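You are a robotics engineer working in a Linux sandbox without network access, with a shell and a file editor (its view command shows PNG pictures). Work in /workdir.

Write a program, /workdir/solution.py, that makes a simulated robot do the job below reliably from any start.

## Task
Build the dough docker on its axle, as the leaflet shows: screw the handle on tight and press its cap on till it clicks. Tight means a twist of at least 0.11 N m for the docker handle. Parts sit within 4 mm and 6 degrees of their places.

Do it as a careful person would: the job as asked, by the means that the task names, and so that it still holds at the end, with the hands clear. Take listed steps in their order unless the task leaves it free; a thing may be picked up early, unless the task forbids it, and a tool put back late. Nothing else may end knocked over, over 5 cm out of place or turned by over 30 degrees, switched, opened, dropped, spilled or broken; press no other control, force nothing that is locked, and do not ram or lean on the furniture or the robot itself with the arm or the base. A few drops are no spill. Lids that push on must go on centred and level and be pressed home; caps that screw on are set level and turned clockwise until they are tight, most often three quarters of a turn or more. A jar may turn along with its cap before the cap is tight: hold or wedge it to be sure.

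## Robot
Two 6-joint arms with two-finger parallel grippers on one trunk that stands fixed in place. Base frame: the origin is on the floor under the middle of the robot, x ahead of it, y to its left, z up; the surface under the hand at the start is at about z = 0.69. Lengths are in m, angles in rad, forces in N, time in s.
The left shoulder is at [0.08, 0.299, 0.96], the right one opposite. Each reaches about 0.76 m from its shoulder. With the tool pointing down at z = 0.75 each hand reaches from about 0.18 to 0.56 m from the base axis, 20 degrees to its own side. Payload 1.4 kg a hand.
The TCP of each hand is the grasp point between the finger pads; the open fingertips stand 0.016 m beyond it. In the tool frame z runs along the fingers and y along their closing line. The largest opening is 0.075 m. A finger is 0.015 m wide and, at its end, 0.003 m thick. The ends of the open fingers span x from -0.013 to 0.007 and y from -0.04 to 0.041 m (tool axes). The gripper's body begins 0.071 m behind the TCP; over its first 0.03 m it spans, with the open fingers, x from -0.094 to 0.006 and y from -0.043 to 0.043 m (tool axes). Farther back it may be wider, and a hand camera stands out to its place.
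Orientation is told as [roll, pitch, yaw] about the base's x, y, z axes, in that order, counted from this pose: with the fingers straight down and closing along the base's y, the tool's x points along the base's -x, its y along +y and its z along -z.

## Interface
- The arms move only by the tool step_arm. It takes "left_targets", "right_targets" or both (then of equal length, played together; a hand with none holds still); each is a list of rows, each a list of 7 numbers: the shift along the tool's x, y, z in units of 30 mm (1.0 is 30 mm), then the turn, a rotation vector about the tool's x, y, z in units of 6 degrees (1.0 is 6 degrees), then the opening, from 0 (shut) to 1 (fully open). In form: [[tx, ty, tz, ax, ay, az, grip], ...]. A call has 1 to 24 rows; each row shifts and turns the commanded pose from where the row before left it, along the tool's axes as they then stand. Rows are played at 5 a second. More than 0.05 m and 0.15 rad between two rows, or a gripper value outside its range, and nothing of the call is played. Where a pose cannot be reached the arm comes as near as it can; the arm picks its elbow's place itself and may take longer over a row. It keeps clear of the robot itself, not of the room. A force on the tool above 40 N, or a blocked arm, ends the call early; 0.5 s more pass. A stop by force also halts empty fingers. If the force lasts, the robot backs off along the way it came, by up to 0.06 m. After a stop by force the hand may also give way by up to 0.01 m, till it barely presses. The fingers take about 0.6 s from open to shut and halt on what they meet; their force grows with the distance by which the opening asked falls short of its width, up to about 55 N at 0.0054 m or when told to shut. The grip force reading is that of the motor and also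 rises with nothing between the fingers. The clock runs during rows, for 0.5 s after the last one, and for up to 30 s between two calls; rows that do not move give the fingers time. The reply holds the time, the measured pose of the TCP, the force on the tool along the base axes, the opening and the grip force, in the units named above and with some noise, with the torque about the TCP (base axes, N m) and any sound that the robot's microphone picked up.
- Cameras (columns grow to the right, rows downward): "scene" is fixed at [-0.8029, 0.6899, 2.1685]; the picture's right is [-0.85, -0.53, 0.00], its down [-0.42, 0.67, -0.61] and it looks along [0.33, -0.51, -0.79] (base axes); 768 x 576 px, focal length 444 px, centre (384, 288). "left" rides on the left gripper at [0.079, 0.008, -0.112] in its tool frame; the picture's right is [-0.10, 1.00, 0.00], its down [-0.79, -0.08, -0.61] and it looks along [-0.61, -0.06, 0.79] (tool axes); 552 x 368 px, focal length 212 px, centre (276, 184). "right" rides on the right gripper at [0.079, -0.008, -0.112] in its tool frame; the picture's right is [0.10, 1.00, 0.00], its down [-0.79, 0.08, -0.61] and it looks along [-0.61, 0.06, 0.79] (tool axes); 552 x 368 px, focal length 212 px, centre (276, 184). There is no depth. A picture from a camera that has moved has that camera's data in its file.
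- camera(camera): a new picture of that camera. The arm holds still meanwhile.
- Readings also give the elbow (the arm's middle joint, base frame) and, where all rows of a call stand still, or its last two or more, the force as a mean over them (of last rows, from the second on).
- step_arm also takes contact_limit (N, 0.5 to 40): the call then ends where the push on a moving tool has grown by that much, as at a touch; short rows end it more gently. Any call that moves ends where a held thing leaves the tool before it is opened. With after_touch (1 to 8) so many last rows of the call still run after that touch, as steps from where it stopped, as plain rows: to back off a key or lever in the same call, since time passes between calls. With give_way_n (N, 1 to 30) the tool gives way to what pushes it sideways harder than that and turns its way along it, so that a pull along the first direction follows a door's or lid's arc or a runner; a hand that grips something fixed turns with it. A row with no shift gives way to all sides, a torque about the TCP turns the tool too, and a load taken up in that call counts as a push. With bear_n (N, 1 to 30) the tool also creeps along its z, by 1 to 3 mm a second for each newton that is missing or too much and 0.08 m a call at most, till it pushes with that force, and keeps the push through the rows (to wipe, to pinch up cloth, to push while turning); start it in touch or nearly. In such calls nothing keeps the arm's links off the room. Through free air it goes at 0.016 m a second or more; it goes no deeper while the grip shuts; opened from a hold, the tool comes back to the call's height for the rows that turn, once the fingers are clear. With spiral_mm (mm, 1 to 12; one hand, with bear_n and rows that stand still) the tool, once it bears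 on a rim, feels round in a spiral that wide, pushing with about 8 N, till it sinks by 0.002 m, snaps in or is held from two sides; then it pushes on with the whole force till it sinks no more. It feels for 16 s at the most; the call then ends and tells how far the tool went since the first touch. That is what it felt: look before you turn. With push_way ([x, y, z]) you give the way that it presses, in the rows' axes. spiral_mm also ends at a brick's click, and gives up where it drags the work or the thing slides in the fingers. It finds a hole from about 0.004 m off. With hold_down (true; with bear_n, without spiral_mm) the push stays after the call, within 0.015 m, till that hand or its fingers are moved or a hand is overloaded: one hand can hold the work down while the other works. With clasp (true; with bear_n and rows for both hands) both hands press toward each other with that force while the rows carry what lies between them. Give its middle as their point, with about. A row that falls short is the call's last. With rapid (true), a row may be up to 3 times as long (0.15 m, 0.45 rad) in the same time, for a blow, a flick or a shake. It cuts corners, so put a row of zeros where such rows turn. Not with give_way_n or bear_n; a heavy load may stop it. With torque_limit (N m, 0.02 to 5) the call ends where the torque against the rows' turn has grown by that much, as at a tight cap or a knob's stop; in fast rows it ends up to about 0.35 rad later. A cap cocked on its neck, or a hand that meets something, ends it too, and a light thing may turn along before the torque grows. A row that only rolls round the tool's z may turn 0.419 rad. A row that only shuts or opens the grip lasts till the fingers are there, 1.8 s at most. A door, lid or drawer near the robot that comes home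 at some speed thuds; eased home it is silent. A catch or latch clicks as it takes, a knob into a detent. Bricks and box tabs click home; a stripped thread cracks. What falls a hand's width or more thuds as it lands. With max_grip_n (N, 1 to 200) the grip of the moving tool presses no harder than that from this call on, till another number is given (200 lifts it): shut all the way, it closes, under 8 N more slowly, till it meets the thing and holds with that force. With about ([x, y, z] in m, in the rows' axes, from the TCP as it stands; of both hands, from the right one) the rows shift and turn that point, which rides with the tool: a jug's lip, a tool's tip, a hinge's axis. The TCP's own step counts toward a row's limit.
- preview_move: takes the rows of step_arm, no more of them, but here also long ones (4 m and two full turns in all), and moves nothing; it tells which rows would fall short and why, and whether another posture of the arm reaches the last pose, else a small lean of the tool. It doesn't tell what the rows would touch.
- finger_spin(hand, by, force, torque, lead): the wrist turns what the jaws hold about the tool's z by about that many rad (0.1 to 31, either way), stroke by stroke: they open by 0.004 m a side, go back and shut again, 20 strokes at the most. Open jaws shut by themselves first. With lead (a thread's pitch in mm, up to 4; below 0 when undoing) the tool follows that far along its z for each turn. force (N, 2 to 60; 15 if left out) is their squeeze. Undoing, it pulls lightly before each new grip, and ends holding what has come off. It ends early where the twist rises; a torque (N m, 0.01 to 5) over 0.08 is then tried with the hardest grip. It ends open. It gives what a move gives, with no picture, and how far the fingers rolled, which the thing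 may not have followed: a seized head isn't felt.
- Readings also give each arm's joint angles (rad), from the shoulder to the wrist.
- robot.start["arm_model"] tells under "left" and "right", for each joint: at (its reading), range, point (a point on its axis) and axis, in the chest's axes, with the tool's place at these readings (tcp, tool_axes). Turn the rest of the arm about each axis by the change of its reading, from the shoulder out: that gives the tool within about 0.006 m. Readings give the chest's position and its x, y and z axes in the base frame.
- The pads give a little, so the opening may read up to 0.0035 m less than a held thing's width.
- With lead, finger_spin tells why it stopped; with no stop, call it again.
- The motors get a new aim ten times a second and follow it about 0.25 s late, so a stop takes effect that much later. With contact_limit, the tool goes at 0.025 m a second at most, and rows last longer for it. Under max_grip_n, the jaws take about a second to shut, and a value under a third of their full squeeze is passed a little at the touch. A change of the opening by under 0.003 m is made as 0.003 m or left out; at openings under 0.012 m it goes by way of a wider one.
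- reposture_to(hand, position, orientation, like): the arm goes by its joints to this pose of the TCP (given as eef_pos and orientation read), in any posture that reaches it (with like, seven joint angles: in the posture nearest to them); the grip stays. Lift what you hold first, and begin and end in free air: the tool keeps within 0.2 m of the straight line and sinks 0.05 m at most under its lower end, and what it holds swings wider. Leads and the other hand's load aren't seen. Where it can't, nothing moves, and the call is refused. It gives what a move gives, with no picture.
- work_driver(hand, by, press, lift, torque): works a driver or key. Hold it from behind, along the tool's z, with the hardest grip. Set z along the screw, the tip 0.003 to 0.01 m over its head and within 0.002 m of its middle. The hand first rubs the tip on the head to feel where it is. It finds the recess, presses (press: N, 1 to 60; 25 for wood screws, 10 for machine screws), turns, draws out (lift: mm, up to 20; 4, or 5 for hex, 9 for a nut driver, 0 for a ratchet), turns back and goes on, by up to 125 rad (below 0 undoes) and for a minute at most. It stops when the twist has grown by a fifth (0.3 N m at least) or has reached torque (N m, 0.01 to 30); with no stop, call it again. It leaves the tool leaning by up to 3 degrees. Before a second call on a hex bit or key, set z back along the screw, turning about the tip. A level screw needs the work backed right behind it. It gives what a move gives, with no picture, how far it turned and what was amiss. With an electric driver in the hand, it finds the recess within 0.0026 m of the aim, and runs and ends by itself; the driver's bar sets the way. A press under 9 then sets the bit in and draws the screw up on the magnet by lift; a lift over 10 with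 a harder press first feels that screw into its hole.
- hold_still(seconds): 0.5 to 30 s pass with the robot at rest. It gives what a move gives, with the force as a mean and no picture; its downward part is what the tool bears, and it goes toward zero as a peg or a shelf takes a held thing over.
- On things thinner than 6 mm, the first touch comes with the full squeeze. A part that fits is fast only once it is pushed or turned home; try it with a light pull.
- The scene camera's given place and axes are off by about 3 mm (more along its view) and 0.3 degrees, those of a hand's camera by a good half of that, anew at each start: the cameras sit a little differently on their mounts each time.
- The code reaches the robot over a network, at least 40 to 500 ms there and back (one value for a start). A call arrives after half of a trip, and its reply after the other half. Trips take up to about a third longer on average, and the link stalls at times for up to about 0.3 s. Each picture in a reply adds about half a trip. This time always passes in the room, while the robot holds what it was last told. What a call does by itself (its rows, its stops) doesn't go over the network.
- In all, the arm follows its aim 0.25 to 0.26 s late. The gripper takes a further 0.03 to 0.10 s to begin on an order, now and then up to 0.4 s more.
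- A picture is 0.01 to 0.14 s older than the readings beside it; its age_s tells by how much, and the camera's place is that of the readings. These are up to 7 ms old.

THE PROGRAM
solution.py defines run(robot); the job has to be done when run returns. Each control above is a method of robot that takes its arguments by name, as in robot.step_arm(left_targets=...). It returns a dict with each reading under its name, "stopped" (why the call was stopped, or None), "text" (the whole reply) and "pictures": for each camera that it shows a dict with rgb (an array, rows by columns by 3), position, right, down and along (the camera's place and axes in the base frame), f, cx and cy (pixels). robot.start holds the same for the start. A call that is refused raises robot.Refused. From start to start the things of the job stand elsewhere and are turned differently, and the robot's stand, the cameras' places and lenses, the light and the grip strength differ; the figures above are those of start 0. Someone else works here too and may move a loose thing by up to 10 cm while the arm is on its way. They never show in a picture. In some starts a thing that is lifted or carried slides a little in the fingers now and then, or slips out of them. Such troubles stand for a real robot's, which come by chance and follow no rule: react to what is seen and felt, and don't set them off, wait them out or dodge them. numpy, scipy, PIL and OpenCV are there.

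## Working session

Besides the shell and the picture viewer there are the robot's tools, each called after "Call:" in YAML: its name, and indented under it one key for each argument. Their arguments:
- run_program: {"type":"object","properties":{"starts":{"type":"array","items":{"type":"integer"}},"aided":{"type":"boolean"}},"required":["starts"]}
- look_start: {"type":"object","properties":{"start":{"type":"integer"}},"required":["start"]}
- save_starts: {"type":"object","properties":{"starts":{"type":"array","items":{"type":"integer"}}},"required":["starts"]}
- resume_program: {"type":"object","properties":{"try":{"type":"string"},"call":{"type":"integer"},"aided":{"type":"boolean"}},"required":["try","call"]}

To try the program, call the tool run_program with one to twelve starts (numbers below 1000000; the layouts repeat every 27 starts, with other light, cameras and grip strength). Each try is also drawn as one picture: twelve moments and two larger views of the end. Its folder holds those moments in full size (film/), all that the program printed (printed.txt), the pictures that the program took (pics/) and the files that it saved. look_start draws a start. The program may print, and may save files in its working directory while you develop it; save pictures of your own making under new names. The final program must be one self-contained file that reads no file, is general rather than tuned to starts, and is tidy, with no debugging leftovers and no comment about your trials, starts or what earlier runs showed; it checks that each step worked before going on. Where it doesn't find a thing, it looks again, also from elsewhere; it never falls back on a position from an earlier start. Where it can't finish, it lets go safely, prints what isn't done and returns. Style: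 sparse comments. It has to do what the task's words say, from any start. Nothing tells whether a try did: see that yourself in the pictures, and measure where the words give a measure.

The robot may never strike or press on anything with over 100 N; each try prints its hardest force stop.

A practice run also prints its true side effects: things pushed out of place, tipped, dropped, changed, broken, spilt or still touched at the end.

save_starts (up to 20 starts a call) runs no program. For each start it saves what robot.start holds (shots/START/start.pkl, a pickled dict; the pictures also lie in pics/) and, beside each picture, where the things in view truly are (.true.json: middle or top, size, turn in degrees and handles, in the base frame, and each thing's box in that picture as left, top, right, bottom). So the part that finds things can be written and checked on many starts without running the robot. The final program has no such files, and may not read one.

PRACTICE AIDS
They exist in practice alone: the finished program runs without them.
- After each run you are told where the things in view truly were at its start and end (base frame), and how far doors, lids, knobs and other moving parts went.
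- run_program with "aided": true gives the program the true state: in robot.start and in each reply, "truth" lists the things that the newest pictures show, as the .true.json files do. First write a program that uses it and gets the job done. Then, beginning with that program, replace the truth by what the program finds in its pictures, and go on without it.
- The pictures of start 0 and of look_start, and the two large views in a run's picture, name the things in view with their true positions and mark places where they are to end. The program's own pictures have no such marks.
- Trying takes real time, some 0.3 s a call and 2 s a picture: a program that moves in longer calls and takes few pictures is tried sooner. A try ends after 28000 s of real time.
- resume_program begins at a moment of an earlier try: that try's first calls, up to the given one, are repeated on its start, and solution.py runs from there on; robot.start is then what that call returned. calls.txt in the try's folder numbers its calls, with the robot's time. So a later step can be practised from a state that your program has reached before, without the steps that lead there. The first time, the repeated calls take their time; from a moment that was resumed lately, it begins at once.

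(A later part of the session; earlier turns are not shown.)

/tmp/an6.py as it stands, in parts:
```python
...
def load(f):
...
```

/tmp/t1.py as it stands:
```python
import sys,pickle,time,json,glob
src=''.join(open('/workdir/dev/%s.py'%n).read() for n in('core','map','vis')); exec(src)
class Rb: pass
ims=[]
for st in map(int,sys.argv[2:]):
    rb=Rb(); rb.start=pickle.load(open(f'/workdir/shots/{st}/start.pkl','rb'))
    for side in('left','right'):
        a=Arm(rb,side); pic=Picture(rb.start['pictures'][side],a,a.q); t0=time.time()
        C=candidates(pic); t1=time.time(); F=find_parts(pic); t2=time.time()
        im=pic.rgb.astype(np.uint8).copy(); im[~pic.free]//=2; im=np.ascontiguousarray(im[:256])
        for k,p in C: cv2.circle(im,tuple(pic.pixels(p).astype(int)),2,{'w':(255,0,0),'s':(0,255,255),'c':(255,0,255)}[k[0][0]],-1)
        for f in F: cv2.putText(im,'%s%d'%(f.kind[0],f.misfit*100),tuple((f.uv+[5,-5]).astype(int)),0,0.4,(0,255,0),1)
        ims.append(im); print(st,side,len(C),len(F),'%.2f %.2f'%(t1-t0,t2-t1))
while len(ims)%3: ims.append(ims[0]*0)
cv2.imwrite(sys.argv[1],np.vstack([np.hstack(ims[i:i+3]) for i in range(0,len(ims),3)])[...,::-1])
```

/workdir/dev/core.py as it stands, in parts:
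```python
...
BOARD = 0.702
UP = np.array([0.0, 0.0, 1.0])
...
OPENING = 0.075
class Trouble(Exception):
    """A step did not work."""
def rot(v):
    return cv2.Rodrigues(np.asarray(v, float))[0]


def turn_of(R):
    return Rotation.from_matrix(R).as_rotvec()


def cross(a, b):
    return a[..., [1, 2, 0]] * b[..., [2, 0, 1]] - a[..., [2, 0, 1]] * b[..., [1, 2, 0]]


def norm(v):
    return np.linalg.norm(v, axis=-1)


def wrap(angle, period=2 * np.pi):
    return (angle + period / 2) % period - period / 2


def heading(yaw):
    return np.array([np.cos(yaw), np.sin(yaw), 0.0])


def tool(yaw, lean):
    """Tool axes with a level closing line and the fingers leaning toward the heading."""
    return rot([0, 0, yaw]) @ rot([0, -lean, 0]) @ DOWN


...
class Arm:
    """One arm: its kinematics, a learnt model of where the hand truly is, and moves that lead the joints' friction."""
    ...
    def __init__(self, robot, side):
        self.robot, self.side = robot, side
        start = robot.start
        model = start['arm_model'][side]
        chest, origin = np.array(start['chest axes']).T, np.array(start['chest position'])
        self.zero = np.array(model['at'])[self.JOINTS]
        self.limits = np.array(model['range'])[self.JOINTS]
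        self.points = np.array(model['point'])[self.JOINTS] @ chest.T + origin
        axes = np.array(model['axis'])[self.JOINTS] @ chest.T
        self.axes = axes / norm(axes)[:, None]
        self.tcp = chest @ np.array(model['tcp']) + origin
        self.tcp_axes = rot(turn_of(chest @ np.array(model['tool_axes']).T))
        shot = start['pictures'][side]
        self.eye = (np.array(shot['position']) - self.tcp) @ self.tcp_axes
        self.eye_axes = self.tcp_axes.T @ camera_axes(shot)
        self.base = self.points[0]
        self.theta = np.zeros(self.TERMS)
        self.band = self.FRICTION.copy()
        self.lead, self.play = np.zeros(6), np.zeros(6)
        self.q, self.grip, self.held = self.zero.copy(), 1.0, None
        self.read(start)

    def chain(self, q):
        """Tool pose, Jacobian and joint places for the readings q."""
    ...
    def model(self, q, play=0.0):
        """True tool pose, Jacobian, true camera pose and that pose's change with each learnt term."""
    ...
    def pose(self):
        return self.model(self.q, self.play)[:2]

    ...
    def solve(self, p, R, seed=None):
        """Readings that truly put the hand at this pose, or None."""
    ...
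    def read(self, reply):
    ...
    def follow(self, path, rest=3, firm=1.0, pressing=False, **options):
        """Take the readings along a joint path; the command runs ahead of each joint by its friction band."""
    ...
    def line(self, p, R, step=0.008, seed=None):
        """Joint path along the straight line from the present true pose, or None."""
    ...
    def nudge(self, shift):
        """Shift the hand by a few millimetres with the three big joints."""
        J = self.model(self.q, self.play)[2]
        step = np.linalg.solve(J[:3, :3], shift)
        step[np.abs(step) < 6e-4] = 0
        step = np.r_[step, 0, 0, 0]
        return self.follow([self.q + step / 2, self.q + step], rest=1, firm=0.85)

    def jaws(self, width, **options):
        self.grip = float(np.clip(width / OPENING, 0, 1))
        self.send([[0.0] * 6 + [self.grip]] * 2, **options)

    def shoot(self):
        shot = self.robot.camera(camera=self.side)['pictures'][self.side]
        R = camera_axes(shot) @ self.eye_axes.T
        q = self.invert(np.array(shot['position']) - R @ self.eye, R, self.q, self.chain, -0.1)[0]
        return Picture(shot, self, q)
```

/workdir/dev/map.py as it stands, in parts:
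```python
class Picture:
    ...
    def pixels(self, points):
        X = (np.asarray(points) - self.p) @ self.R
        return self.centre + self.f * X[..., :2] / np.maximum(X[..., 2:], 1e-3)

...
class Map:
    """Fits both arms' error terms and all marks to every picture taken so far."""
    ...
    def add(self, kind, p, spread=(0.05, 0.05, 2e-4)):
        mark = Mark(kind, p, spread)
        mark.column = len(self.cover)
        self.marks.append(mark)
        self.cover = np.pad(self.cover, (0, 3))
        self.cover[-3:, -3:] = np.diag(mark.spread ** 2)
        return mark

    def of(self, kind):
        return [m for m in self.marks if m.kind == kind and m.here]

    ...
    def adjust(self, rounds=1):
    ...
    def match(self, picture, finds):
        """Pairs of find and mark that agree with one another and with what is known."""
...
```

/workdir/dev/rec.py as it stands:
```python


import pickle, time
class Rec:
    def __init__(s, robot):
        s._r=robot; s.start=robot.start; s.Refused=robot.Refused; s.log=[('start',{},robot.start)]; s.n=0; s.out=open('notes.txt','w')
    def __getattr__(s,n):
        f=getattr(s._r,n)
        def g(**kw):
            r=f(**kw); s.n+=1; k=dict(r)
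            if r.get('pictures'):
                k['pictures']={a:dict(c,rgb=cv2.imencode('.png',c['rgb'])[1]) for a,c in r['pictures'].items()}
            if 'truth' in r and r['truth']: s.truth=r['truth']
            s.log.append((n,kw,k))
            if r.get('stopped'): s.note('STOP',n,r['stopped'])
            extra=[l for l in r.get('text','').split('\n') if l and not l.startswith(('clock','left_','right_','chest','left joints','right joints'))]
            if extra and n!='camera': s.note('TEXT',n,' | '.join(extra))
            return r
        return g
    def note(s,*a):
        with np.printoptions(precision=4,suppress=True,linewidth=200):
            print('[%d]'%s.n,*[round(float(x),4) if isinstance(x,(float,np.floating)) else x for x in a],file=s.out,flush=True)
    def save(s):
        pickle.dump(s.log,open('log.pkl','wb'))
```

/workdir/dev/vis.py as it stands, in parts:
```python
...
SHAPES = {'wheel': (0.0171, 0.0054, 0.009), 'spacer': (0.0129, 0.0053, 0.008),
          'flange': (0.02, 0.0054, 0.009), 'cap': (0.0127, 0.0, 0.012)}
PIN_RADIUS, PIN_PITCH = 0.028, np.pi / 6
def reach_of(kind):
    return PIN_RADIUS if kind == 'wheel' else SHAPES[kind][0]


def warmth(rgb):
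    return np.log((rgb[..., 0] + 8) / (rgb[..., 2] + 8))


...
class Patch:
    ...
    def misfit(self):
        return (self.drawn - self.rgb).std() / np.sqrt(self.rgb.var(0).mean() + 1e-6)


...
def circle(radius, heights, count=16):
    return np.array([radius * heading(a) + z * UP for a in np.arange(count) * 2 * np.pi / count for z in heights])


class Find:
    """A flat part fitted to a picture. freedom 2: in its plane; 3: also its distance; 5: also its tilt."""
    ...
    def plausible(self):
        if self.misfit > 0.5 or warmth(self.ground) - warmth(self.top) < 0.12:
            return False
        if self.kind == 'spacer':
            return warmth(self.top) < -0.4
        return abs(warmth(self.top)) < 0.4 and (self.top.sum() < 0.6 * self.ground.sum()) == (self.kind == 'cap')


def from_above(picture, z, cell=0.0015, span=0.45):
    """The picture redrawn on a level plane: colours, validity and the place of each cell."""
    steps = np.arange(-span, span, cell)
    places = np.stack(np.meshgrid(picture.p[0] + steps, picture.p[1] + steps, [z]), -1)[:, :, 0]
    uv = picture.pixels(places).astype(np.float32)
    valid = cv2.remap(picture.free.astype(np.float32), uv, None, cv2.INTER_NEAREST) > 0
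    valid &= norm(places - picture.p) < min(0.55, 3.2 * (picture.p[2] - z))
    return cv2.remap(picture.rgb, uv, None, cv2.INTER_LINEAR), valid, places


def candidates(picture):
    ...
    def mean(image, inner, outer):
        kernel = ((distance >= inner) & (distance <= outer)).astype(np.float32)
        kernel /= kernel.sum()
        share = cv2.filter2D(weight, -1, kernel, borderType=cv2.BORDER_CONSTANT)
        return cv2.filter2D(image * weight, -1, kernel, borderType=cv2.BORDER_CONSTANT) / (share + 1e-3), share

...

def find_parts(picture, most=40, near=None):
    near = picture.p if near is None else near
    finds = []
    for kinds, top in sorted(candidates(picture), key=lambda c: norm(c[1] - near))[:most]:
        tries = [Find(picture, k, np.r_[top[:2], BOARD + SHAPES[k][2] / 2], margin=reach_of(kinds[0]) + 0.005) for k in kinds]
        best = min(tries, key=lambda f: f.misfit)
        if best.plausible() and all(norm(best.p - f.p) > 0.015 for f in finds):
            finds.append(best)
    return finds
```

View /tmp/v101.png

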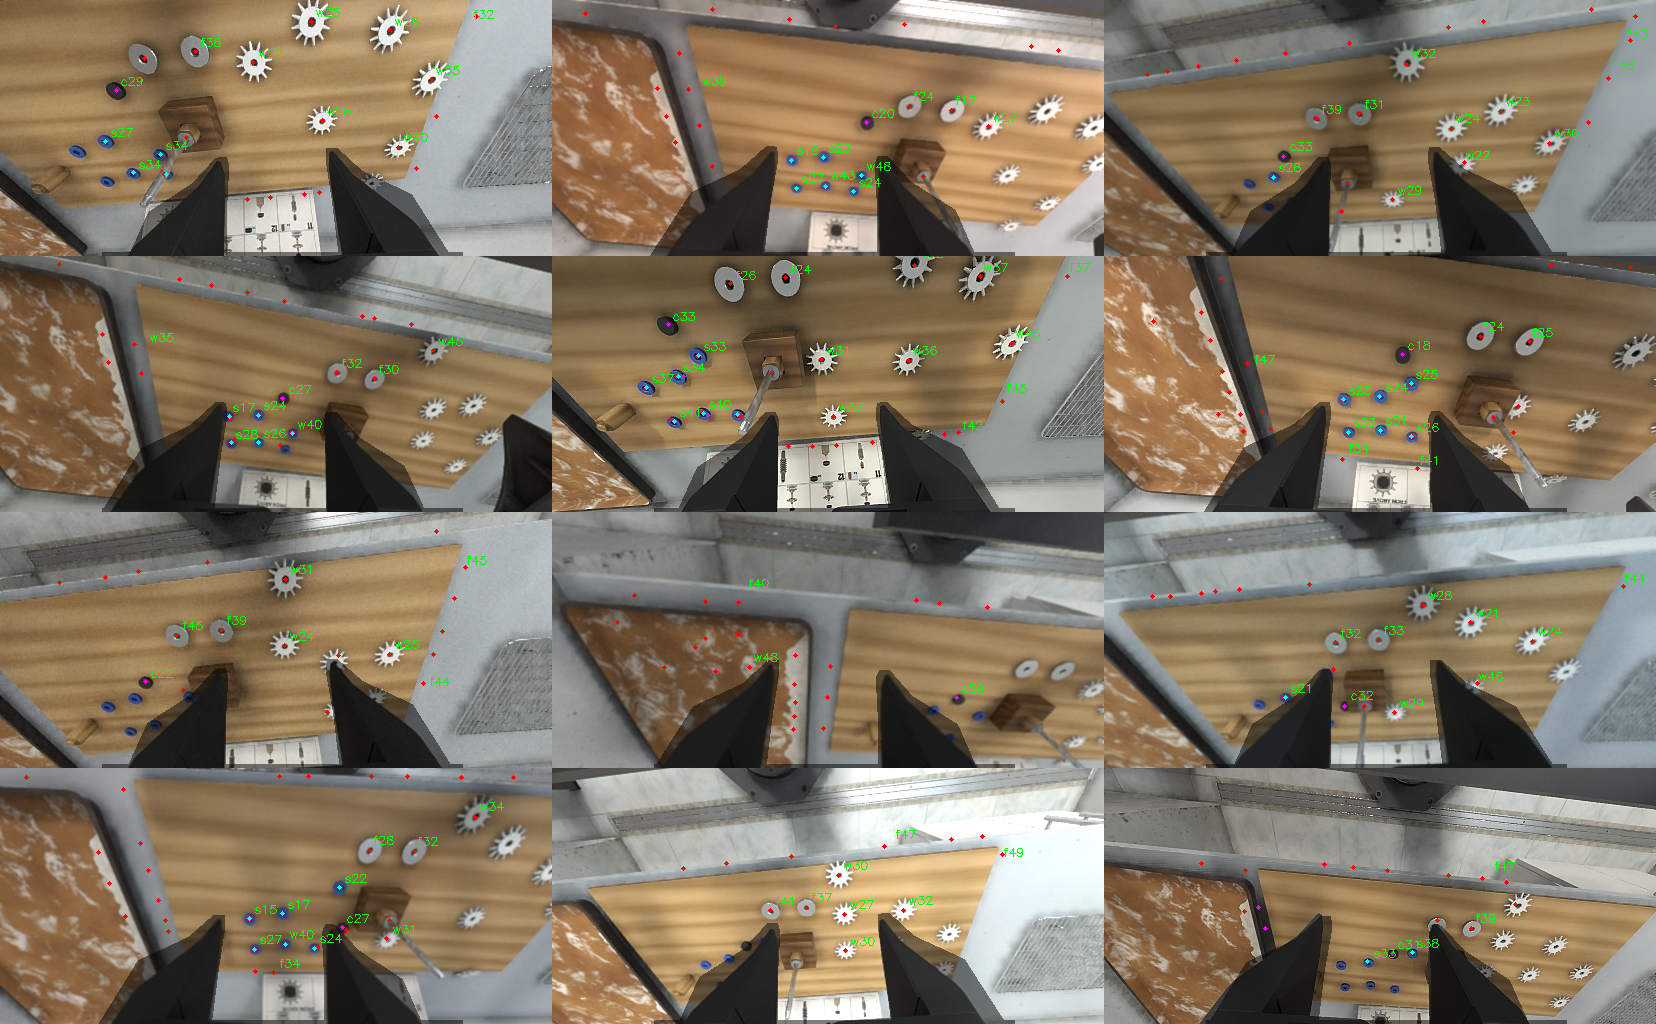

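```bash
cd /workdir; python3 - <<'E'
s=open('dev/vis.py').read()
s=s.replace("""        return (self.drawn - self.rgb).std() / np.sqrt(self.rgb.var(0).mean() + 1e-6)
""","""        \"\"\"What the layers leave unexplained, as a share of what a plain background would.\"\"\"
        plain = np.stack([np.ones(self.size), self.x[self.use], self.y[self.use]], 1)
        rest = self.rgb - plain @ np.linalg.lstsq(plain, self.rgb, rcond=None)[0]
        return (self.drawn - self.rgb).std() / (rest.std() + 1e-6)
""")
a=s.index("def from_above"); b=s.index("def find_parts")
s=s[:a]+'''def from_above(picture, z, cell=0.002):
    """The picture redrawn on a level plane: colours, validity and the place of each cell."""
    steps = np.arange(-0.48, 0.48, cell, dtype=np.float32)
    places = np.stack(np.meshgrid(picture.p[0] + steps, picture.p[1] + steps, [z]), -1)[:, :, 0]
    uv = picture.pixels(places).astype(np.float32)
    valid = cv2.remap(picture.free.astype(np.float32), uv, None, cv2.INTER_NEAREST) > 0
    valid &= norm(places - picture.p) < min(0.55, 3.2 * (picture.p[2] - z))
    x, y, width, height = cv2.boundingRect(valid.astype(np.uint8))
    box = np.s_[y:y + max(height, 2), x:x + max(width, 2)]
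    return cv2.remap(picture.rgb, uv[box], None, cv2.INTER_LINEAR), valid[box], places[box]


def candidates(picture):
    """Places on the board where a ring of one colour stands out from the wood round it."""
    cell = 0.002
    rgb, valid, places = from_above(picture, BOARD + 0.008, cell)
    fields = (np.dstack([warmth(rgb), np.log(rgb.mean(2) + 8), np.ones(valid.shape)]) * valid[..., None]).astype(np.float32)
    y, x = np.mgrid[-18:19, -18:19] * cell

    def mean(inner, outer, sector=True):
        kernel = ((np.hypot(x, y) >= inner) & (np.hypot(x, y) <= outer) & sector).astype(np.float32)
        total = cv2.filter2D(fields, -1, kernel / kernel.sum(), borderType=cv2.BORDER_CONSTANT)
        return total[..., 0] / (total[..., 2] + 1e-3), total[..., 1] / (total[..., 2] + 1e-3), total[..., 2]

    found = []
    for kinds, ring, beyond in ((['spacer'], (0.005, 0.012), (0.016, 0.022)), (['cap'], (0, 0.012), (0.016, 0.022)),
                                (['wheel', 'flange'], (0.007, 0.018), (0.028, 0.036))):
        warm, light, share = mean(*ring)
        around, lit, shown = mean(*beyond)
        if kinds == ['spacer']:
            score = (around - warm - 0.4) * (warm < -0.15)
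        elif kinds == ['cap']:
            score = (lit - light - 0.3) * (warm > -0.3) * (around - warm > 0.1)
        else:
            score = (around - warm + 0.5 * (light - lit) - 0.12) * (np.abs(warm) < 0.45) * (lit - light < 0.4)
        score = (score * (share > 0.8) * (shown > 0.55) * (around > 0.12)).astype(np.float32)
        for v, u in np.argwhere((score > 0.05) & (score == cv2.dilate(score, np.ones((19, 19), np.uint8)))):
            if all(norm(places[v, u] - other) > 0.02 for _, other in found):
                found.append((kinds, places[v, u]))
    return found


def pierced(picture, top):
    """Whether a bore shows at this place, which tells a part from the rim of the board."""
    near = top + np.array([[x, y, 0] for x in np.arange(-3, 4) for y in np.arange(-3, 4)]) * 0.002
    uv = picture.pixels(near[:, None] + np.vstack([np.zeros(3), circle(0.011, [0], 8)])).astype(np.float32)
    light = np.log(cv2.remap(picture.rgb[..., 2], uv, None, cv2.INTER_LINEAR, borderMode=cv2.BORDER_REPLICATE) + 8)
    return (np.sort(light[:, 1:], 1)[:, 1] - light[:, 0]).max() > 0.12


'''+s[b:]
s=s.replace("""    for kinds, top in sorted(candidates(picture), key=lambda c: norm(c[1] - near))[:most]:
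""","""    likely = [(kinds, top) for kinds, top in candidates(picture) if len(kinds) == 1 or pierced(picture, top)]
    for kinds, top in sorted(likely, key=lambda c: norm(c[1] - near))[:most]:
""")
s=s.replace("self.misfit > 0.5 or","self.misfit > 0.56 or")
s=s.replace("    y, x = np.mgrid[-18:19, -18:19] * cell\n","    distance = np.hypot(*np.mgrid[-18:19, -18:19]) * cell\n").replace("def mean(inner, outer, sector=True)","def mean(inner, outer)").replace("((np.hypot(x, y) >= inner) & (np.hypot(x, y) <= outer) & sector)","((distance >= inner) & (distance <= outer))")
open('dev/vis.py','w').write(s)
E
python3 /tmp/t1.py /tmp/v102.png 0 2 8 10 21 13
```

```text
0 left 22 12 0.12 0.58
0 right 25 10 0.11 0.42
2 left 25 10 0.11 0.37
2 right 21 9 0.06 0.25
8 left 24 15 0.10 0.63
8 right 29 9 0.11 0.47
10 left 18 6 0.10 0.30
10 right 22 1 0.10 0.20
21 left 18 8 0.12 0.38
21 right 29 11 0.12 0.34
13 left 12 6 0.06 0.18
13 right 17 4 0.06 0.18
```

View /tmp/v102.png

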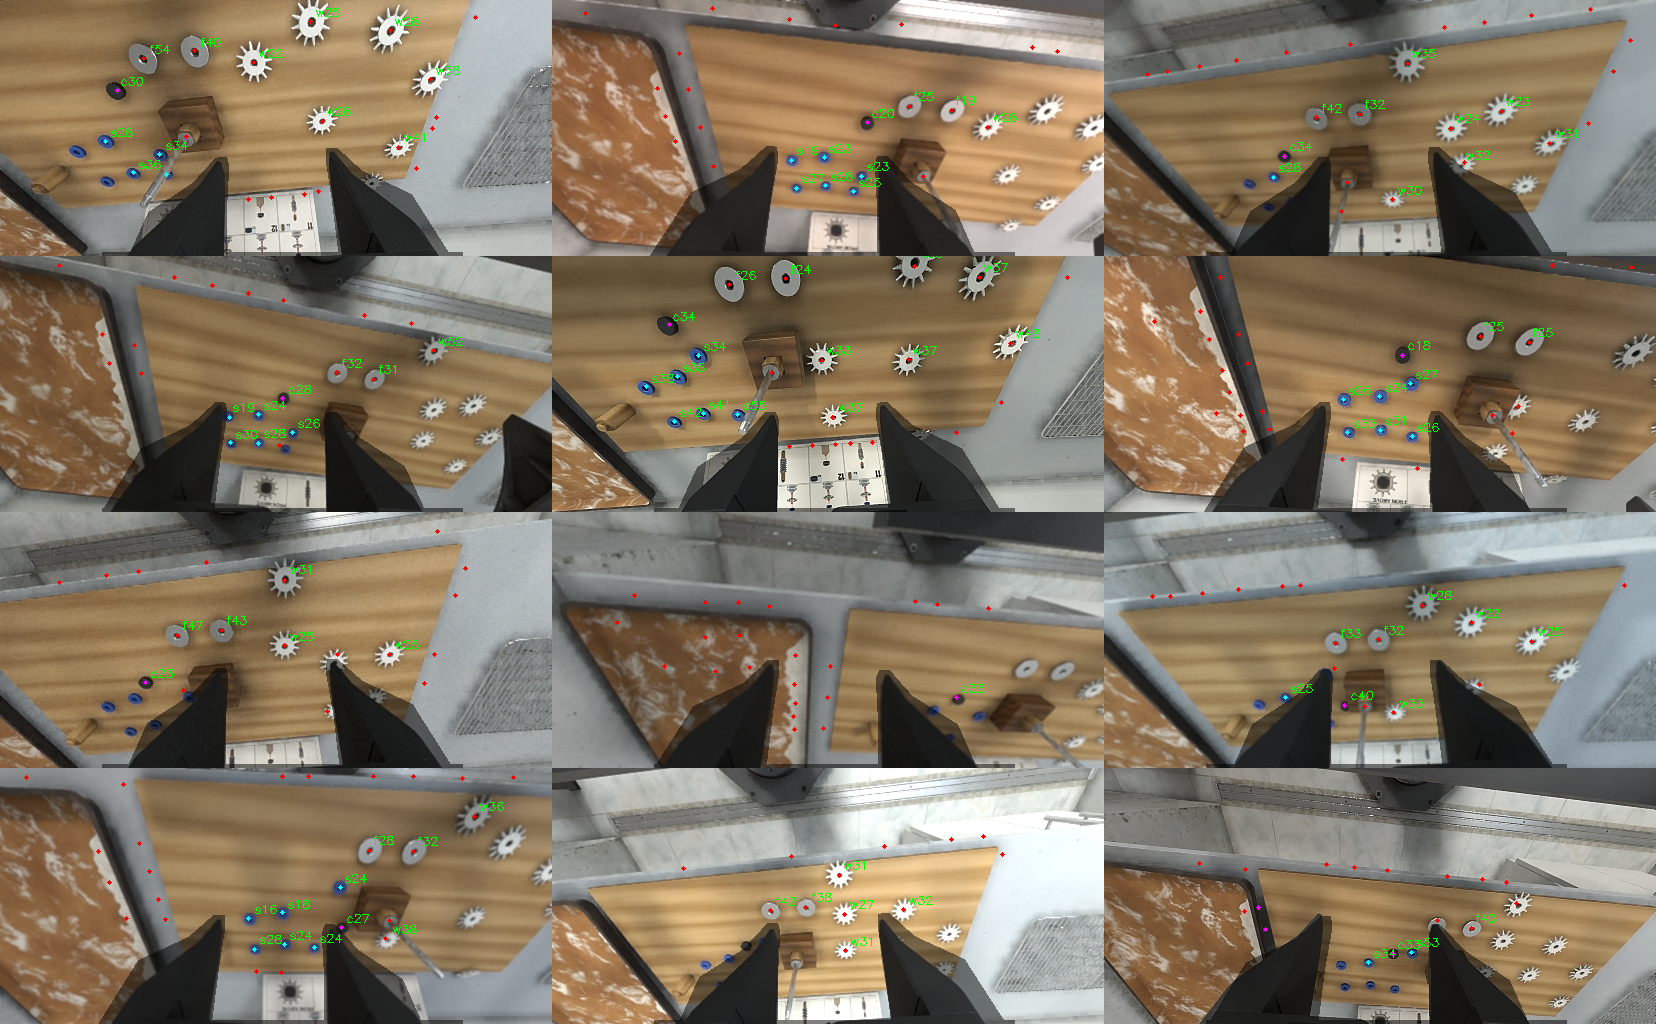

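```bash
cd /workdir; cat > dev/room.py <<'E'


def balls(arm, q, width):
    """Centres and radii of balls that cover the hand (fingers first) and the forearm."""
    p, R = arm.model(q)[:2]
    P = arm.chain(q)[3]
    finger = np.array([[0.001, 0.002, 0.012, 0.005], [-0.005, 0.006, -0.008, 0.011], [-0.012, 0.014, -0.032, 0.02],
                       [-0.018, 0.02, -0.058, 0.024], [-0.045, 0.01, -0.06, 0.018]]) + [0, width / 2, 0, 0]
    half = np.vstack([finger, [[-0.08, 0.028, -0.086, 0.018], [-0.045, 0.028, -0.086, 0.018], [-0.01, 0.028, -0.086, 0.018]]])
    hand = np.vstack([np.stack([half, half * [1, -1, 1, 1]], 1).reshape(-1, 4),
                      [[-0.044, 0, -0.12, 0.05], [-0.044, 0, -0.17, 0.05], [0.03, 0, -0.12, 0.03], [0.088, 0, -0.125, 0.032]]])
    if arm.held:
        hand = np.vstack([hand, arm.held.balls()])
    forearm = [P[4], P[3], 0.7 * P[3] + 0.3 * P[2], 0.4 * P[3] + 0.6 * P[2], P[2]]
    return np.vstack([p + hand[:, :3] @ R.T, forearm]), np.r_[hand[:, 3], [0.05] * 5]


class Room:
    """What the arms must keep clear of, and routes round it."""

    TUCKED = np.array([0.0, 1.5, 1.2])

    def __init__(self, arms):
        self.arms, self.posts, self.axle = arms, {}, None

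    def gaps(self, arm, q, width=None, but=()):
        """Each ball's distance from the posts, the leaflet and the other arm."""
        centres, radii = balls(arm, q, arm.width if width is None else width)
        gaps = [np.full(len(radii), 1.0)]
        for name, (p, radius, top) in self.posts.items():
            if name not in but:
                out = np.stack([norm(centres[:, :2] - p[:2]) - radius, centres[:, 2] - top])
                gaps.append(norm(np.maximum(out, 0).T) + np.minimum(out.max(0), 0))
        if self.axle is not None:
            x, y, z = (centres - [self.axle[0] + 0.225, self.axle[1], BOARD]).T
            gaps += [np.max([0.45 * z - 0.89 * x, np.abs(y) - 0.21, z - 0.26], 0), 0.2 - x]
        other = self.arms[arm is self.arms[0]]
        if not np.array_equal(other.covered[0], other.q):
            other.covered = (other.q, *balls(other, other.q, other.width))
        gaps.append((norm(centres[:, None] - other.covered[1]) - other.covered[2]).min(1) - 0.01)
        return np.min(gaps, 0) - radii, centres[:, 2] - radii - BOARD

    def clearance(self, arm, q, **how):
        return min(g.min() for g in self.gaps(arm, q, **how))

    def passable(self, arm, corners):
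        first, last = (self.clearance(arm, q) for q in (corners[0], corners[-1]))
        for a, b in zip(corners, corners[1:]):
            for q in np.linspace(a, b, int(np.abs(b - a).max() / 0.05) + 2)[1:]:
                need = min(0.03, first - 0.003 + 0.08 * norm(q - corners[0]), last - 0.003 + 0.08 * norm(q - corners[-1]))
                if self.clearance(arm, q) < need:
                    return False
        return True

    def route(self, arm, start, goal):
        """Corners of a clear way in joint space, or None."""
        def tucked(q, share):
            return np.r_[q[0], q[1:4] + share * (self.TUCKED - q[1:4]), q[4:]]

        def raised(q, angle):
            return q - [0, angle, 0, 0, 0, 0]

        def ways(q):
            return [[], [tucked(q, 0.5)], [tucked(q, 1)], [raised(q, 0.25)], [raised(q, 0.5)], [raised(q, 0.5), tucked(q, 1)]]

        routes = [[start, *out, *back[::-1], goal] for out in ways(start) for back in ways(goal)]
        routes.sort(key=lambda r: norm(np.diff(r, axis=0) * [1, 1, 1, 0.3, 0.3, 0.3]).sum() + 0.1 * len(r))
        return next((r for r in routes if self.passable(arm, r)), None)

    def travel(self, arm, goal):
        corners = self.route(arm, arm.q, goal)
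        if corners is None:
            raise Trouble('no clear way')
        path = []
        for a, b in zip(corners, corners[1:]):
            count = int(np.abs(b - a).max() / 0.055) + 2
            path += [a + (b - a) * (0.6 * t + 0.4 * t * t * (3 - 2 * t)) for t in np.arange(1, count + 1) / count] + [b]
        if not arm.follow(path):
            raise Trouble('the arm was stopped on its way')
        if np.abs(arm.q - goal).max() > 0.03:
            arm.follow(np.linspace(arm.q, goal, 5)[1:])
E
sed -i 's/        self.q, self.grip, self.held = self.zero.copy(), 1.0, None/        self.q, self.grip, self.held, self.covered = self.zero.copy(), 1.0, None, [None]/' dev/core.py
cat > dev/x1.py <<'E'


NM={'pin wheel':'wheel','spacer ring':'spacer','end flange':'flange','handle cap':'cap'}
PINCH = np.array([0.0005, 0, 0.0135])
class Held:
    def __init__(s, kind, p, up): s.kind, s.p, s.up = kind, p, up
    def balls(s): return [[*s.p, reach_of(s.kind)]]
class Job:
    def __init__(s, robot):
        s.robot=robot; s.note=robot.note
        s.left, s.right = s.arms = [Arm(robot,'left'), Arm(robot,'right')]
        s.map=Map(s.arms); s.room=Room(s.arms); s.T={}
        s.truth(robot.start)
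    def truth(s, r):
        for t in r.get('truth') or []:
            s.T.setdefault((t['name'],str(t['centre'])),t)
    def look(s, arm, most=40, near=None):
        pic=arm.shoot(); s.truth(s.robot.log[-1][2])
        finds=find_parts(pic,most,near)
        if arm.held: finds=[f for f in finds if norm(f.uv-pic.pixels(pic.tcp+pic.tool@arm.held.p))>45]
        pairs=s.map.match(pic,finds)
        for i,f in enumerate(finds):
            m=pairs.get(i) or s.map.add(f.kind,f.p)
            m.hits+=1; m.spin=f.spin
            pic.seen.append((m,f.uv,0.15+0.6*f.misfit))
        s.map.pictures.append(pic); s.map.adjust(3 if len(s.map.pictures)<15 else 1)
        s.note('look',arm.side,len(finds),'new',len(finds)-len(pairs),'err',np.round(pic.error.std(),2) if finds else '')
        return pic
    def tell(s,*names):
        for t in s.robot.log[-1][2].get('truth') or []:
            if t['name'] in names: s.note('   truth',t['name'],t['centre'],'yaw',t['yaw'],'tilt',t['tilt'],t['foot_top_z'])
    def survey(s):
        for arm in s.arms:
            s.room.travel(arm,np.r_[arm.q[0],Room.TUCKED,1.57,0])
            s.room.travel(arm,np.r_[-0.5,Room.TUCKED,1.57,0])
        for arm in s.arms:
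            sg=1 if arm.side=='left' else -1
            for az,r,z,dy,lean in [(0.35,0.27,1.0,0,0.15),(0.1,0.36,0.99,0.4,0.4),(-0.3,0.25,0.98,-0.3,0.05),(-0.45,0.36,0.99,0.4,0.4),(-0.85,0.3,1.0,-0.2,0.2),(-0.8,0.4,1.0,0.5,0.45),(-0.4,0.33,0.99,-0.6,0.35)]:
                q=arm.solve(np.r_[(arm.base+r*heading(sg*az))[:2],z],tool(sg*(az+dy),lean))
                if q is None: s.note('noik',az); continue
                s.room.travel(arm,q); s.note('q err',(arm.q-q)*1e3); s.look(arm)
            s.room.travel(arm,np.r_[-0.5,Room.TUCKED,1.57,0])
        for m in s.map.marks:
            tt=[t for t in s.T.values() if NM.get(t['name'])==m.kind]
            if not tt: continue
            t=min(tt,key=lambda t:norm(m.p-t['centre']))
            s.note(m.kind,m.hits,m.p,(m.p-t['centre'])*1e3)
            if norm(m.p-t['centre'])<0.03 and m.hits>1:
                m.prior[:2]=t['centre'][:2]; m.spread[:2]=0.0004
        s.map.adjust(4)
        ax=[t for t in s.T.values() if t['name']=='docker axle']
        s.note(ax)
        if ax: s.axle=np.r_[ax[0]['centre'][:2],0.919]
        else:
            fl=max([t['centre'] for t in s.T.values() if t['name']=='end flange'],key=lambda c:c[1]); s.axle=np.array([fl[0]+0.105,fl[1]-0.035,0.919])
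        s.room.axle=s.axle; s.room.posts={'axle':(s.axle,0.03,0.92),'block':(s.axle,0.055,0.75),'handle':(s.axle+[0.075,-0.325,0],0.02,0.775)}
    def stance(s,arm,mark,lean):
        best=None; out=mark.p-arm.base; az=np.arctan2(out[1],out[0]); width=min(2*reach_of(mark.kind)+0.018,OPENING)
        for yaw in az+np.arange(-8,9)*0.15:
            if mark.kind=='wheel': yaw+=wrap(mark.spin+PIN_PITCH/2-yaw,PIN_PITCH)
            R=tool(yaw,lean); q=arm.solve(mark.p-R@PINCH,R)
            if q is None: continue
            q2=arm.solve(mark.p-R@PINCH+0.05*UP,R,q)
            if q2 is None: continue
            c=min(s.room.gaps(arm,k,width)[0].min() for k in (q,q2))
            sc=min(c,0.03)-0.005*abs(yaw-az)
            if best is None or sc>best[0]: best=(sc,yaw,q2,width)
        return best
    def pick(s,arm,mark,lean,force=25):
        sc,yaw,q,width=s.stance(arm,mark,lean); R=tool(yaw,lean)
        s.note('pick',mark.kind,mark.p,'yaw',yaw,'score',sc)
        arm.grip=width/OPENING; s.room.travel(arm,q); s.look(arm,5,mark.p)
        if mark.kind=='wheel': yaw+=wrap(mark.spin+PIN_PITCH/2-yaw,PIN_PITCH); R=tool(yaw,lean)
        arm.follow(arm.line(mark.p-R@PINCH+0.016*UP,R)); s.look(arm,4,mark.p)
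        p,A=arm.pose(); s.note('hover err',(p+A@PINCH-mark.p-0.016*UP)*1e3,turn_of(A@R.T)*1e3)
        arm.follow(arm.line(mark.p-R@PINCH-0.003*UP,R,step=0.005),pressing=True)
        p,A=arm.pose(); s.note('down err',(p+A@PINCH-mark.p)*1e3,turn_of(A@R.T)*1e3,arm.force)
        pic=arm.shoot()
        arm.jaws(0,max_grip_n=force); arm.jaws(0)
        p,A=arm.pose(); s.note('shut',arm.width,arm.reply[arm.side+'_grip_force'],(p+A@PINCH-mark.p)*1e3,arm.force)
        mark.here=False
        loc=(mark.p-p)@A; loc[1]=0
        arm.held=Held(mark.kind,loc,A.T@rot([0,0,mark.spin]))
        arm.follow(arm.line(p+0.05*UP,A))
        s.held(arm)
    def held(s,arm):
        pic=arm.shoot(); h=arm.held
        for fr in (2,3,5):
            f=Find(pic,h.kind,pic.tcp+pic.tool@h.p,pic.tool@h.up,fr)
            s.note('held',fr,'q',f.misfit,'d',((f.p-pic.tcp)@pic.tool-h.p)*1e3,'p',f.p,'up',f.up[:,2],'spin',f.spin)
            if fr==2: new=(f.p-pic.tcp)@pic.tool
        for t in s.robot.log[-1][2].get('truth') or []:
            if t['centre'][2]>0.725 and NM.get(t['name'])==h.kind: s.note('   truth',t['centre'],t['yaw'],t['tilt'])
        h.p=new; return pic
    def thread(s,arm,yaw,off=(0,0,0)):
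        h=arm.held; up=h.up[:,2]
        lean=np.arctan2(-up[0],-up[2]); R=tool(yaw,lean); R=rot(np.cross(R@up,UP))@R
        aim=s.axle+off+(SHAPES[h.kind][2]/2+0.005)*UP
        s.room.travel(arm,arm.solve(aim-R@h.p+0.03*UP,R))
        arm.follow(arm.line(aim-R@h.p,R))
        s.held(arm)
        for i in range(5):
            p,A=arm.pose(); e=aim-p-A@h.p; s.note('over',e*1e3,turn_of(A@R.T)*1e3)
            if norm(e[:2])<0.0005: break
            arm.nudge(e*[1,1,0])
        s.held(arm); s.tell('docker axle')
        for dz in (0.008,0.016,0.03,0.07):
            p,A=arm.pose()
            arm.follow(arm.line(aim-A@h.p-dz*UP,A,step=0.004),pressing=True)
            p,A=arm.pose(); e=p+A@h.p-aim+dz*UP; s.note('down',dz,e*1e3,arm.force)
            s.held(arm); s.tell('docker axle')
            if e[2]>0.006: s.note('JAM'); break
        arm.jaws(min(2*reach_of(h.kind)+0.014,OPENING)); arm.held=None
        p,A=arm.pose()
        arm.follow(arm.line(p-0.05*heading(yaw)+0.01*UP,A)); arm.shoot()
        for t in s.robot.log[-1][2].get('truth') or []:
            if t['centre'][2]>0.725: s.note('   after',t['name'],t['centre'],t['yaw'],t['tilt'])
def run(robot):
    robot=Rec(robot)
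    try:
        j=Job(robot); j.survey(); a=j.left
        for kind in ('flange','wheel','spacer','wheel'):
            ms=[m for m in j.map.of(kind) if m.hits>1]
            ms=[(j.stance(a,m,0.35),m) for m in ms]; m=max([x for x in ms if x[0]],key=lambda x:x[0][0])[1]
            j.pick(a,m,0.35); j.thread(a,-np.pi/4)
    except Exception:
        import traceback; robot.note(traceback.format_exc())
    finally:
        robot.save(); print(' '*2500)
E
cat > dev/mk.sh <<'E'
#!/bin/bash
cd /workdir/dev; cat core.py map.py vis.py room.py rec.py "$@" > ../solution.py; python3 -m py_compile ../solution.py
E
chmod +x dev/mk.sh; dev/mk.sh x1.py; python3 - <<'E'
import pickle
exec(open('/workdir/solution.py').read())
class Rb: pass
rb=Rb(); rb.start=pickle.load(open('/workdir/shots/0/start.pkl','rb'))
for side in ('left','right'):
    a=Arm(rb,side)
    for q in (np.r_[0,Room.TUCKED,1.57,0],np.r_[-0.5,Room.TUCKED,1.57,0]):
        p,R=a.chain(q)[:2]; print(p,R[:,2])
    import time; t=time.time(); print(a.solve(np.array([0.4,0.1,0.8]),tool(0,0.3)),time.time()-t)
E
```

```text
[0.3830678  0.29979382 1.06512413] [ 0.42737098 -0.00104409 -0.90407575]
[0.3436564  0.45470573 1.06512413] [ 0.37555388  0.20397629 -0.90407575]
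[0.54077051 0.55860446 1.84304585 0.48077223 1.72371476 0.52125529] 0.0011751651763916016
[ 0.38292494 -0.29988149  1.06521034] [ 4.27436437e-01  6.63152771e-04 -9.04045161e-01]
[ 0.34338675 -0.45481063  1.06521034] [ 0.3754287  -0.20434197 -0.90404516]
[0.87671734 1.1067397  0.8383768  1.00109716 1.79990363 0.85383708] 0.0011832714080810547
```

```bash
cd /workdir; sed -i 's/TUCKED = np.array(\[0.0, 1.5, 1.2\])/TUCKED = np.array([-0.15, 1.7, 1.2])/' dev/room.py; dev/mk.sh x1.py
```

```text
(no output)
```

Call:
run_program:
  starts: [0]
  aided: true

```text
start 0: the program ran to its end; ended at 97 s after 37 calls; force stops 0; side effects: none; picture: runs/007_start0/film.png
truly, at the start (base frame, m): end flange middle [0.304, 0.175, 0.706], turned -90.0 degrees; pin wheel middle [0.328, 0.259, 0.706], turned 154.0 degrees; spacer ring middle [0.519, 0.03, 0.706], turned -56.0 degrees; pin wheel middle [0.384, 0.538, 0.706], turned -97.0 degrees; spacer ring middle [0.509, -0.04, 0.706], turned -22.0 degrees; pin wheel middle [0.508, 0.52, 0.706], turned 39.0 degrees; spacer ring middle [0.524, -0.11, 0.706], turned 12.0 degrees; pin wheel middle [0.597, 0.481, 0.706], turned 92.0 degrees; spacer ring middle [0.471, 0.04, 0.706], turned 120.0 degrees; pin wheel middle [0.434, 0.365, 0.706], turned 63.0 degrees; spacer ring middle [0.429, -0.05, 0.706], turned 80.0 degrees; pin wheel middle [0.31, 0.457, 0.706], turned -11.0 degrees; spacer ring middle [0.444, -0.12, 0.706], turned 114.0 degrees; pin wheel middle [0.288, 0.346, 0.706], turned -82.0 degrees; end flange middle [0.304, 0.095, 0.706], turned 148.0 degrees; docker handle middle [0.484, -0.185, 0.737], turned -90.0 degrees
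truly, at the end (base frame, m): pin wheel middle [0.328, 0.259, 0.706], turned 154.0 degrees; spacer ring middle [0.519, 0.03, 0.706], turned -56.0 degrees; pin wheel middle [0.384, 0.538, 0.706], turned -97.0 degrees; spacer ring middle [0.509, -0.04, 0.706], turned -22.0 degrees; pin wheel middle [0.508, 0.52, 0.706], turned 39.0 degrees; spacer ring middle [0.524, -0.11, 0.706], turned 12.0 degrees; pin wheel middle [0.597, 0.481, 0.706], turned 92.0 degrees; spacer ring middle [0.471, 0.04, 0.706], turned 120.0 degrees; pin wheel middle [0.434, 0.365, 0.706], turned 63.0 degrees; spacer ring middle [0.429, -0.05, 0.706], turned 80.0 degrees; pin wheel middle [0.31, 0.457, 0.706], turned -11.0 degrees; spacer ring middle [0.444, -0.12, 0.706], turned 114.0 degrees; pin wheel middle [0.288, 0.346, 0.706], turned -82.0 degrees; end flange middle [0.304, 0.095, 0.706], turned 148.0 degrees; docker handle middle [0.484, -0.185, 0.737], turned -90.0 degrees; handle cap middle [0.343, 0.026, 0.708], turned -108.0 degrees
```

```bash
cd /workdir; cut -c1-220 runs/007_start0/notes.txt
```

```text
[6] q err [ 0.3088 -3.0443  2.2352 -2.2031  2.2854 -4.6367]
[7] look left 7 new 7 err 0.0
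[8] q err [ -1.4519   2.3791 -13.7767   5.2087  11.2541   1.3431]
[9] look left 3 new 0 err 0.07
[10] q err [ 4.6138 -4.5218  0.7265 -3.983   6.5342  6.0627]
[11] look left 8 new 5 err 0.01
[12] q err [-2.3564  7.1561  3.161  -2.7876 -0.0294 -1.5624]
[13] look left 7 new 4 err 0.06
[14] q err [  1.9074 -10.0422  -9.3133   8.0453   5.5905   0.3339]
[15] look left 7 new 0 err 0.05
[16] q err [ 0.4922  7.5514  6.587  -2.4707 -2.9824  0.8171]
[17] look left 6 new 0 err 0.05
[19] q err [-0.7278 -7.7393  5.5611 -8.0856 -1.3819  5.7052]
[20] look left 7 new 0 err 0.3
[22] q err [-2.9257 -1.7445 13.0433  2.6911  4.7404 -1.9083]
[23] look right 3 new 0 err 0.05
[24] q err [-0.5872  0.8824 -7.1534  1.2268 12.9986 10.0397]
[25] look right 0 new 0 err 
[26] q err [ 1.1017 -7.6099  0.4028  7.5938 -2.1929 -3.1083]
[27] look right 6 new 0 err 0.08
[28] q err [ 1.5139  0.9951  3.7209 -1.26    8.6025  2.4182]
[29] look right 6 new 0 err 0.06
[30] q err [ 1.5498 -7.9725 -0.1319 -7.9919 -1.6229 -3.0722]
[31] look right 9 new 0 err 0.09
[32] q err [ 5.631   8.5308 -2.0484  6.3834  2.7106 -1.4855]
[33] look right 10 new 0 err 0.1
[35] q err [ -1.4716 -11.7153  15.5691  -3.7253  -1.5986  -2.3964]
[36] look right 8 new 0 err 0.1
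[37] wheel 2 [0.2895 0.3439 0.7065] [ 1.5446 -2.0937  0.4985]
[37] wheel 1 [0.3124 0.4551 0.7065] [ 2.4364 -1.8564  0.5001]
[37] wheel 3 [0.3288 0.2565 0.7065] [ 0.823  -2.4623  0.5243]
[37] wheel 3 [0.4355 0.3618 0.7065] [ 1.5032 -3.2065  0.4955]
[37] wheel 2 [0.3871 0.536  0.7065] [ 3.0607 -2.0093  0.5053]
[37] wheel 3 [0.5107 0.5164 0.7065] [ 2.7187 -3.6386  0.498 ]
[37] wheel 2 [0.5988 0.4766 0.7065] [ 1.8055 -4.3515  0.4979]
[37] flange 3 [0.3043 0.1726 0.7065] [ 0.288  -2.4062  0.4823]
[37] flange 6 [0.3034 0.0927 0.7065] [-0.6037 -2.2573  0.4639]
[37] cap 7 [0.3416 0.0236 0.708 ] [-1.445  -2.3761  0.0248]
[37] spacer 9 [0.4693 0.037  0.7061] [-1.6569 -3.0448  0.0685]
[37] spacer 9 [0.5171 0.0269 0.7059] [-1.9482 -3.1426 -0.0571]
[37] spacer 10 [ 0.4272 -0.0523  0.706 ] [-1.8019 -2.2624  0.0433]
[37] spacer 9 [ 0.5067 -0.0429  0.706 ] [-2.3416 -2.8629 -0.0305]
[37] spacer 10 [ 0.4414 -0.1219  0.706 ] [-2.5778 -1.8651  0.0308]
[37] spacer 8 [ 0.5204 -0.1124  0.706 ] [-3.6019 -2.408  -0.0435]
[37] []
[37] pick flange [0.3039 0.095  0.7065] yaw 0.3508 score 0.0226
[37] Traceback (most recent call last):
  File "solution.py", line 816, in run
    j.pick(a,m,0.35); j.thread(a,-np.pi/4)
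    ~~~~~~^^^^^^^^^^
  File "solution.py", line 763, in pick
    arm.grip=width/OPENING; s.room.travel(arm,q); s.look(arm,5,mark.p)
                            ~~~~~~~~~~~~~^^^^^^^
  File "solution.py", line 659, in travel
    raise Trouble('no clear way')
<run_path>.Trouble: no clear way
```

```bash
cd /workdir; python3 - <<'E'
s=open('dev/room.py').read()
a=s.index("    def passable"); b=s.index("    def travel")
s=s[:a]+'''    def route(self, arm, start, goal):
        """Corners of a short clear way in joint space, or None."""
        ends = [(q, self.clearance(arm, q) - 0.003) for q in (start, goal)]

        def clear(q):
            return self.clearance(arm, q) > min([0.025] + [gap + 0.06 * norm(q - end) for end, gap in ends])

        def passable(a, b):
            return all(clear(q) for q in np.linspace(a, b, int(np.abs(b - a).max() / 0.05) + 2))

        def length(*corners):
            return norm(np.diff(corners, axis=0) * [1, 1, 1, 0.3, 0.3, 0.3]).sum()

        if passable(start, goal):
            return [start, goal]
        dice = np.random.default_rng(0)
        vias = start + (goal - start) * np.clip(dice.uniform(-0.3, 1.3, (240, 1)), 0, 1)
        vias[:, 1:4] += dice.uniform(0, 1, (240, 1)) * (self.TUCKED - vias[:, 1:4])
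        vias += dice.normal(size=vias.shape) * [0.2, 0.15, 0.25, 0.2, 0.1, 0.1]
        vias = np.clip(vias, arm.limits[:, 0] + 0.1, arm.limits[:, 1] - 0.1)
        outs, backs = [], []
        for via in sorted(vias, key=lambda q: length(start, q, goal)):
            if via[2] < 0.5 or not clear(via):
                continue
            out, back = passable(via, start), passable(via, goal)
            if out and back:
                return [start, via, goal]
            outs += [via] * out
            backs += [via] * back
        pairs = sorted(((a, b) for a in outs for b in backs), key=lambda pair: length(start, *pair, goal))
        return next(([start, a, b, goal] for a, b in pairs[:300] if passable(a, b)), None)

'''+s[b:]
s=s.replace("centres, radii = balls(arm, q, arm.width if width is None else width)","centres, radii = balls(arm, q, width or (arm.width if arm.held else arm.grip * OPENING))")
open('dev/room.py','w').write(s)
E
dev/mk.sh x1.py
cat > dev/replay.py <<'E'
"""replay.py RUN [upto]: runs solution.py against the logged replies (as long as the calls agree)."""
import sys,pickle,numpy as np,cv2
class End(BaseException): pass
class Replay:
    class Refused(Exception): pass
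    def __init__(s,run,upto=1e9):
        s.L=pickle.load(open(run+'/log.pkl','rb')); s.start=s.L[0][2]; s.i=0; s.upto=upto
    def __getattr__(s,n):
        def g(**kw):
            s.i+=1
            if s.i>=len(s.L) or s.i>s.upto: raise End('end of log')
            m,k,r=s.L[s.i]
            if m!=n: raise End('call %d differs: %s, logged %s'%(s.i,n,m))
            r=dict(r)
            if r.get('pictures'): r['pictures']={a:dict(c,rgb=cv2.imdecode(c['rgb'],1)) for a,c in r['pictures'].items()}
            return r
        return g
def load(src='/workdir/solution.py'):
    G={'__name__':'sol'}; exec(compile(open(src).read(),src,'exec'),G); G['Rec'].save=lambda s:None; return G
if __name__=='__main__':
    import os,glob
    run=glob.glob('/workdir/runs/%s*'%sys.argv[1])[0]; os.chdir('/tmp'); G=load()
    try: G['run'](Replay(run,int(sys.argv[2]) if len(sys.argv)>2 else 1e9))
    except End as e: print(e)
E
time python3 dev/replay.py 007 | tail -1; tail -3 /tmp/notes.txt
```

```text
end of log
[37] spacer 8 [ 0.5204 -0.1124  0.706 ] [-3.6019 -2.408  -0.0435]
[37] []
[37] pick flange [0.3039 0.095  0.7065] yaw 0.3508 score 0.0226
real	0m4.793s
user	0m6.397s
sys	0m0.112s
```

Call:
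run_program:
  starts: [0]
  aided: true

```text
start 0: the program ran to its end; ended at 126 s after 51 calls; force stops 0; side effects: none; picture: runs/008_start0/film.png
truly, at the start (base frame, m): end flange middle [0.304, 0.175, 0.706], turned -90.0 degrees; pin wheel middle [0.328, 0.259, 0.706], turned 154.0 degrees; spacer ring middle [0.519, 0.03, 0.706], turned -56.0 degrees; pin wheel middle [0.384, 0.538, 0.706], turned -97.0 degrees; spacer ring middle [0.509, -0.04, 0.706], turned -22.0 degrees; pin wheel middle [0.508, 0.52, 0.706], turned 39.0 degrees; spacer ring middle [0.524, -0.11, 0.706], turned 12.0 degrees; pin wheel middle [0.597, 0.481, 0.706], turned 92.0 degrees; spacer ring middle [0.471, 0.04, 0.706], turned 120.0 degrees; pin wheel middle [0.434, 0.365, 0.706], turned 63.0 degrees; spacer ring middle [0.429, -0.05, 0.706], turned 80.0 degrees; pin wheel middle [0.31, 0.457, 0.706], turned -11.0 degrees; spacer ring middle [0.444, -0.12, 0.706], turned 114.0 degrees; pin wheel middle [0.288, 0.346, 0.706], turned -82.0 degrees; end flange middle [0.304, 0.095, 0.706], turned 148.0 degrees; docker handle middle [0.484, -0.185, 0.737], turned -90.0 degrees
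truly, at the end (base frame, m): end flange middle [0.304, 0.175, 0.706], turned -90.0 degrees; pin wheel middle [0.328, 0.259, 0.706], turned 154.0 degrees; spacer ring middle [0.519, 0.03, 0.706], turned -56.0 degrees; pin wheel middle [0.384, 0.538, 0.706], turned -97.0 degrees; spacer ring middle [0.509, -0.04, 0.706], turned -22.0 degrees; pin wheel middle [0.508, 0.52, 0.706], turned 39.0 degrees; spacer ring middle [0.524, -0.11, 0.706], turned 12.0 degrees; pin wheel middle [0.597, 0.481, 0.706], turned 92.0 degrees; spacer ring middle [0.471, 0.04, 0.706], turned 120.0 degrees; pin wheel middle [0.434, 0.365, 0.706], turned 63.0 degrees; spacer ring middle [0.429, -0.05, 0.706], turned 80.0 degrees; pin wheel middle [0.31, 0.457, 0.706], turned -11.0 degrees; spacer ring middle [0.444, -0.12, 0.706], turned 114.0 degrees; pin wheel middle [0.288, 0.346, 0.706], turned -82.0 degrees; end flange middle [0.301, 0.084, 0.706], turned 164.0 degrees; docker handle middle [0.484, -0.185, 0.737], turned -90.0 degrees
```

```bash
cd /workdir; d=$(ls -d runs/* | tail -1); echo $d; sed -n '/pick/,$p' $d/notes.txt | cut -c1-200
```

```text
runs/008_start0
[38] pick flange [0.304  0.095  0.7065] yaw 0.351 score 0.0226
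[40] TEXT step_arm left hand out of reach, approached as far as the arm can: row 13 (row 13: the arm would meet the robot's body; short by 0.008 m and 0.035 rad)
[41] TEXT step_arm left hand out of reach, approached as far as the arm can: row 1 (row 1: the arm would meet the robot's body; short by 0.004 m and 0.017 rad)
[42] look left 5 new 0 err 2.67
[44] look left 3 new 1 err 0.77
[44] hover err [ 6.4184 -2.7054  1.2364] [-3.4689 -5.3134  3.4735]
[45] down err [ 1.949  -0.2249  0.3274] [-5.3869 -3.3802  0.3675] [0.  2.7 6.4]
[48] shut 0.0391 21.4 [ 3.2549 -2.4023 -0.0505] [-0.4  1.2  6. ]
[50] held 2 q 0.4671 d [-1.3088 -0.3256  0.4856] p [0.3093 0.0905 0.7625] up [-0.0029  0.0005  1.    ] spin 0.0
[50] held 3 q 0.4213 d [ 1.4394 -0.0196 -3.3567] p [0.3055 0.0895 0.7651] up [-0.0029  0.0005  1.    ] spin 0.0
[50] held 5 q 0.4058 d [-0.0484 -0.144  -1.1217] p [0.3076 0.0901 0.7635] up [-0.0295  0.0217  0.9993] spin 0.0
[50]    truth [0.308, 0.09, 0.762] 148.0 0
[51] STOP step_arm stopped in row 5 (left hand): the held thing left the tool; the commanded pose is now the measured one
[51] TEXT step_arm stopped in row 5 (left hand): the held thing left the tool; the commanded pose is now the measured one
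[51] Traceback (most recent call last):
  File "solution.py", line 824, in run
    j.pick(a,m,0.35); j.thread(a,-np.pi/4)
                      ~~~~~~~~^^^^^^^^^^^^
  File "solution.py", line 798, in thread
    s.room.travel(arm,arm.solve(aim-R@h.p+0.03*UP,R))
    ~~~~~~~~~~~~~^^^^^^^^^^^^^^^^^^^^^^^^^^^^^^^^^^^^
  File "solution.py", line 673, in travel
    raise Trouble('the arm was stopped on its way')
<run_path>.Trouble: the arm was stopped on its way
```

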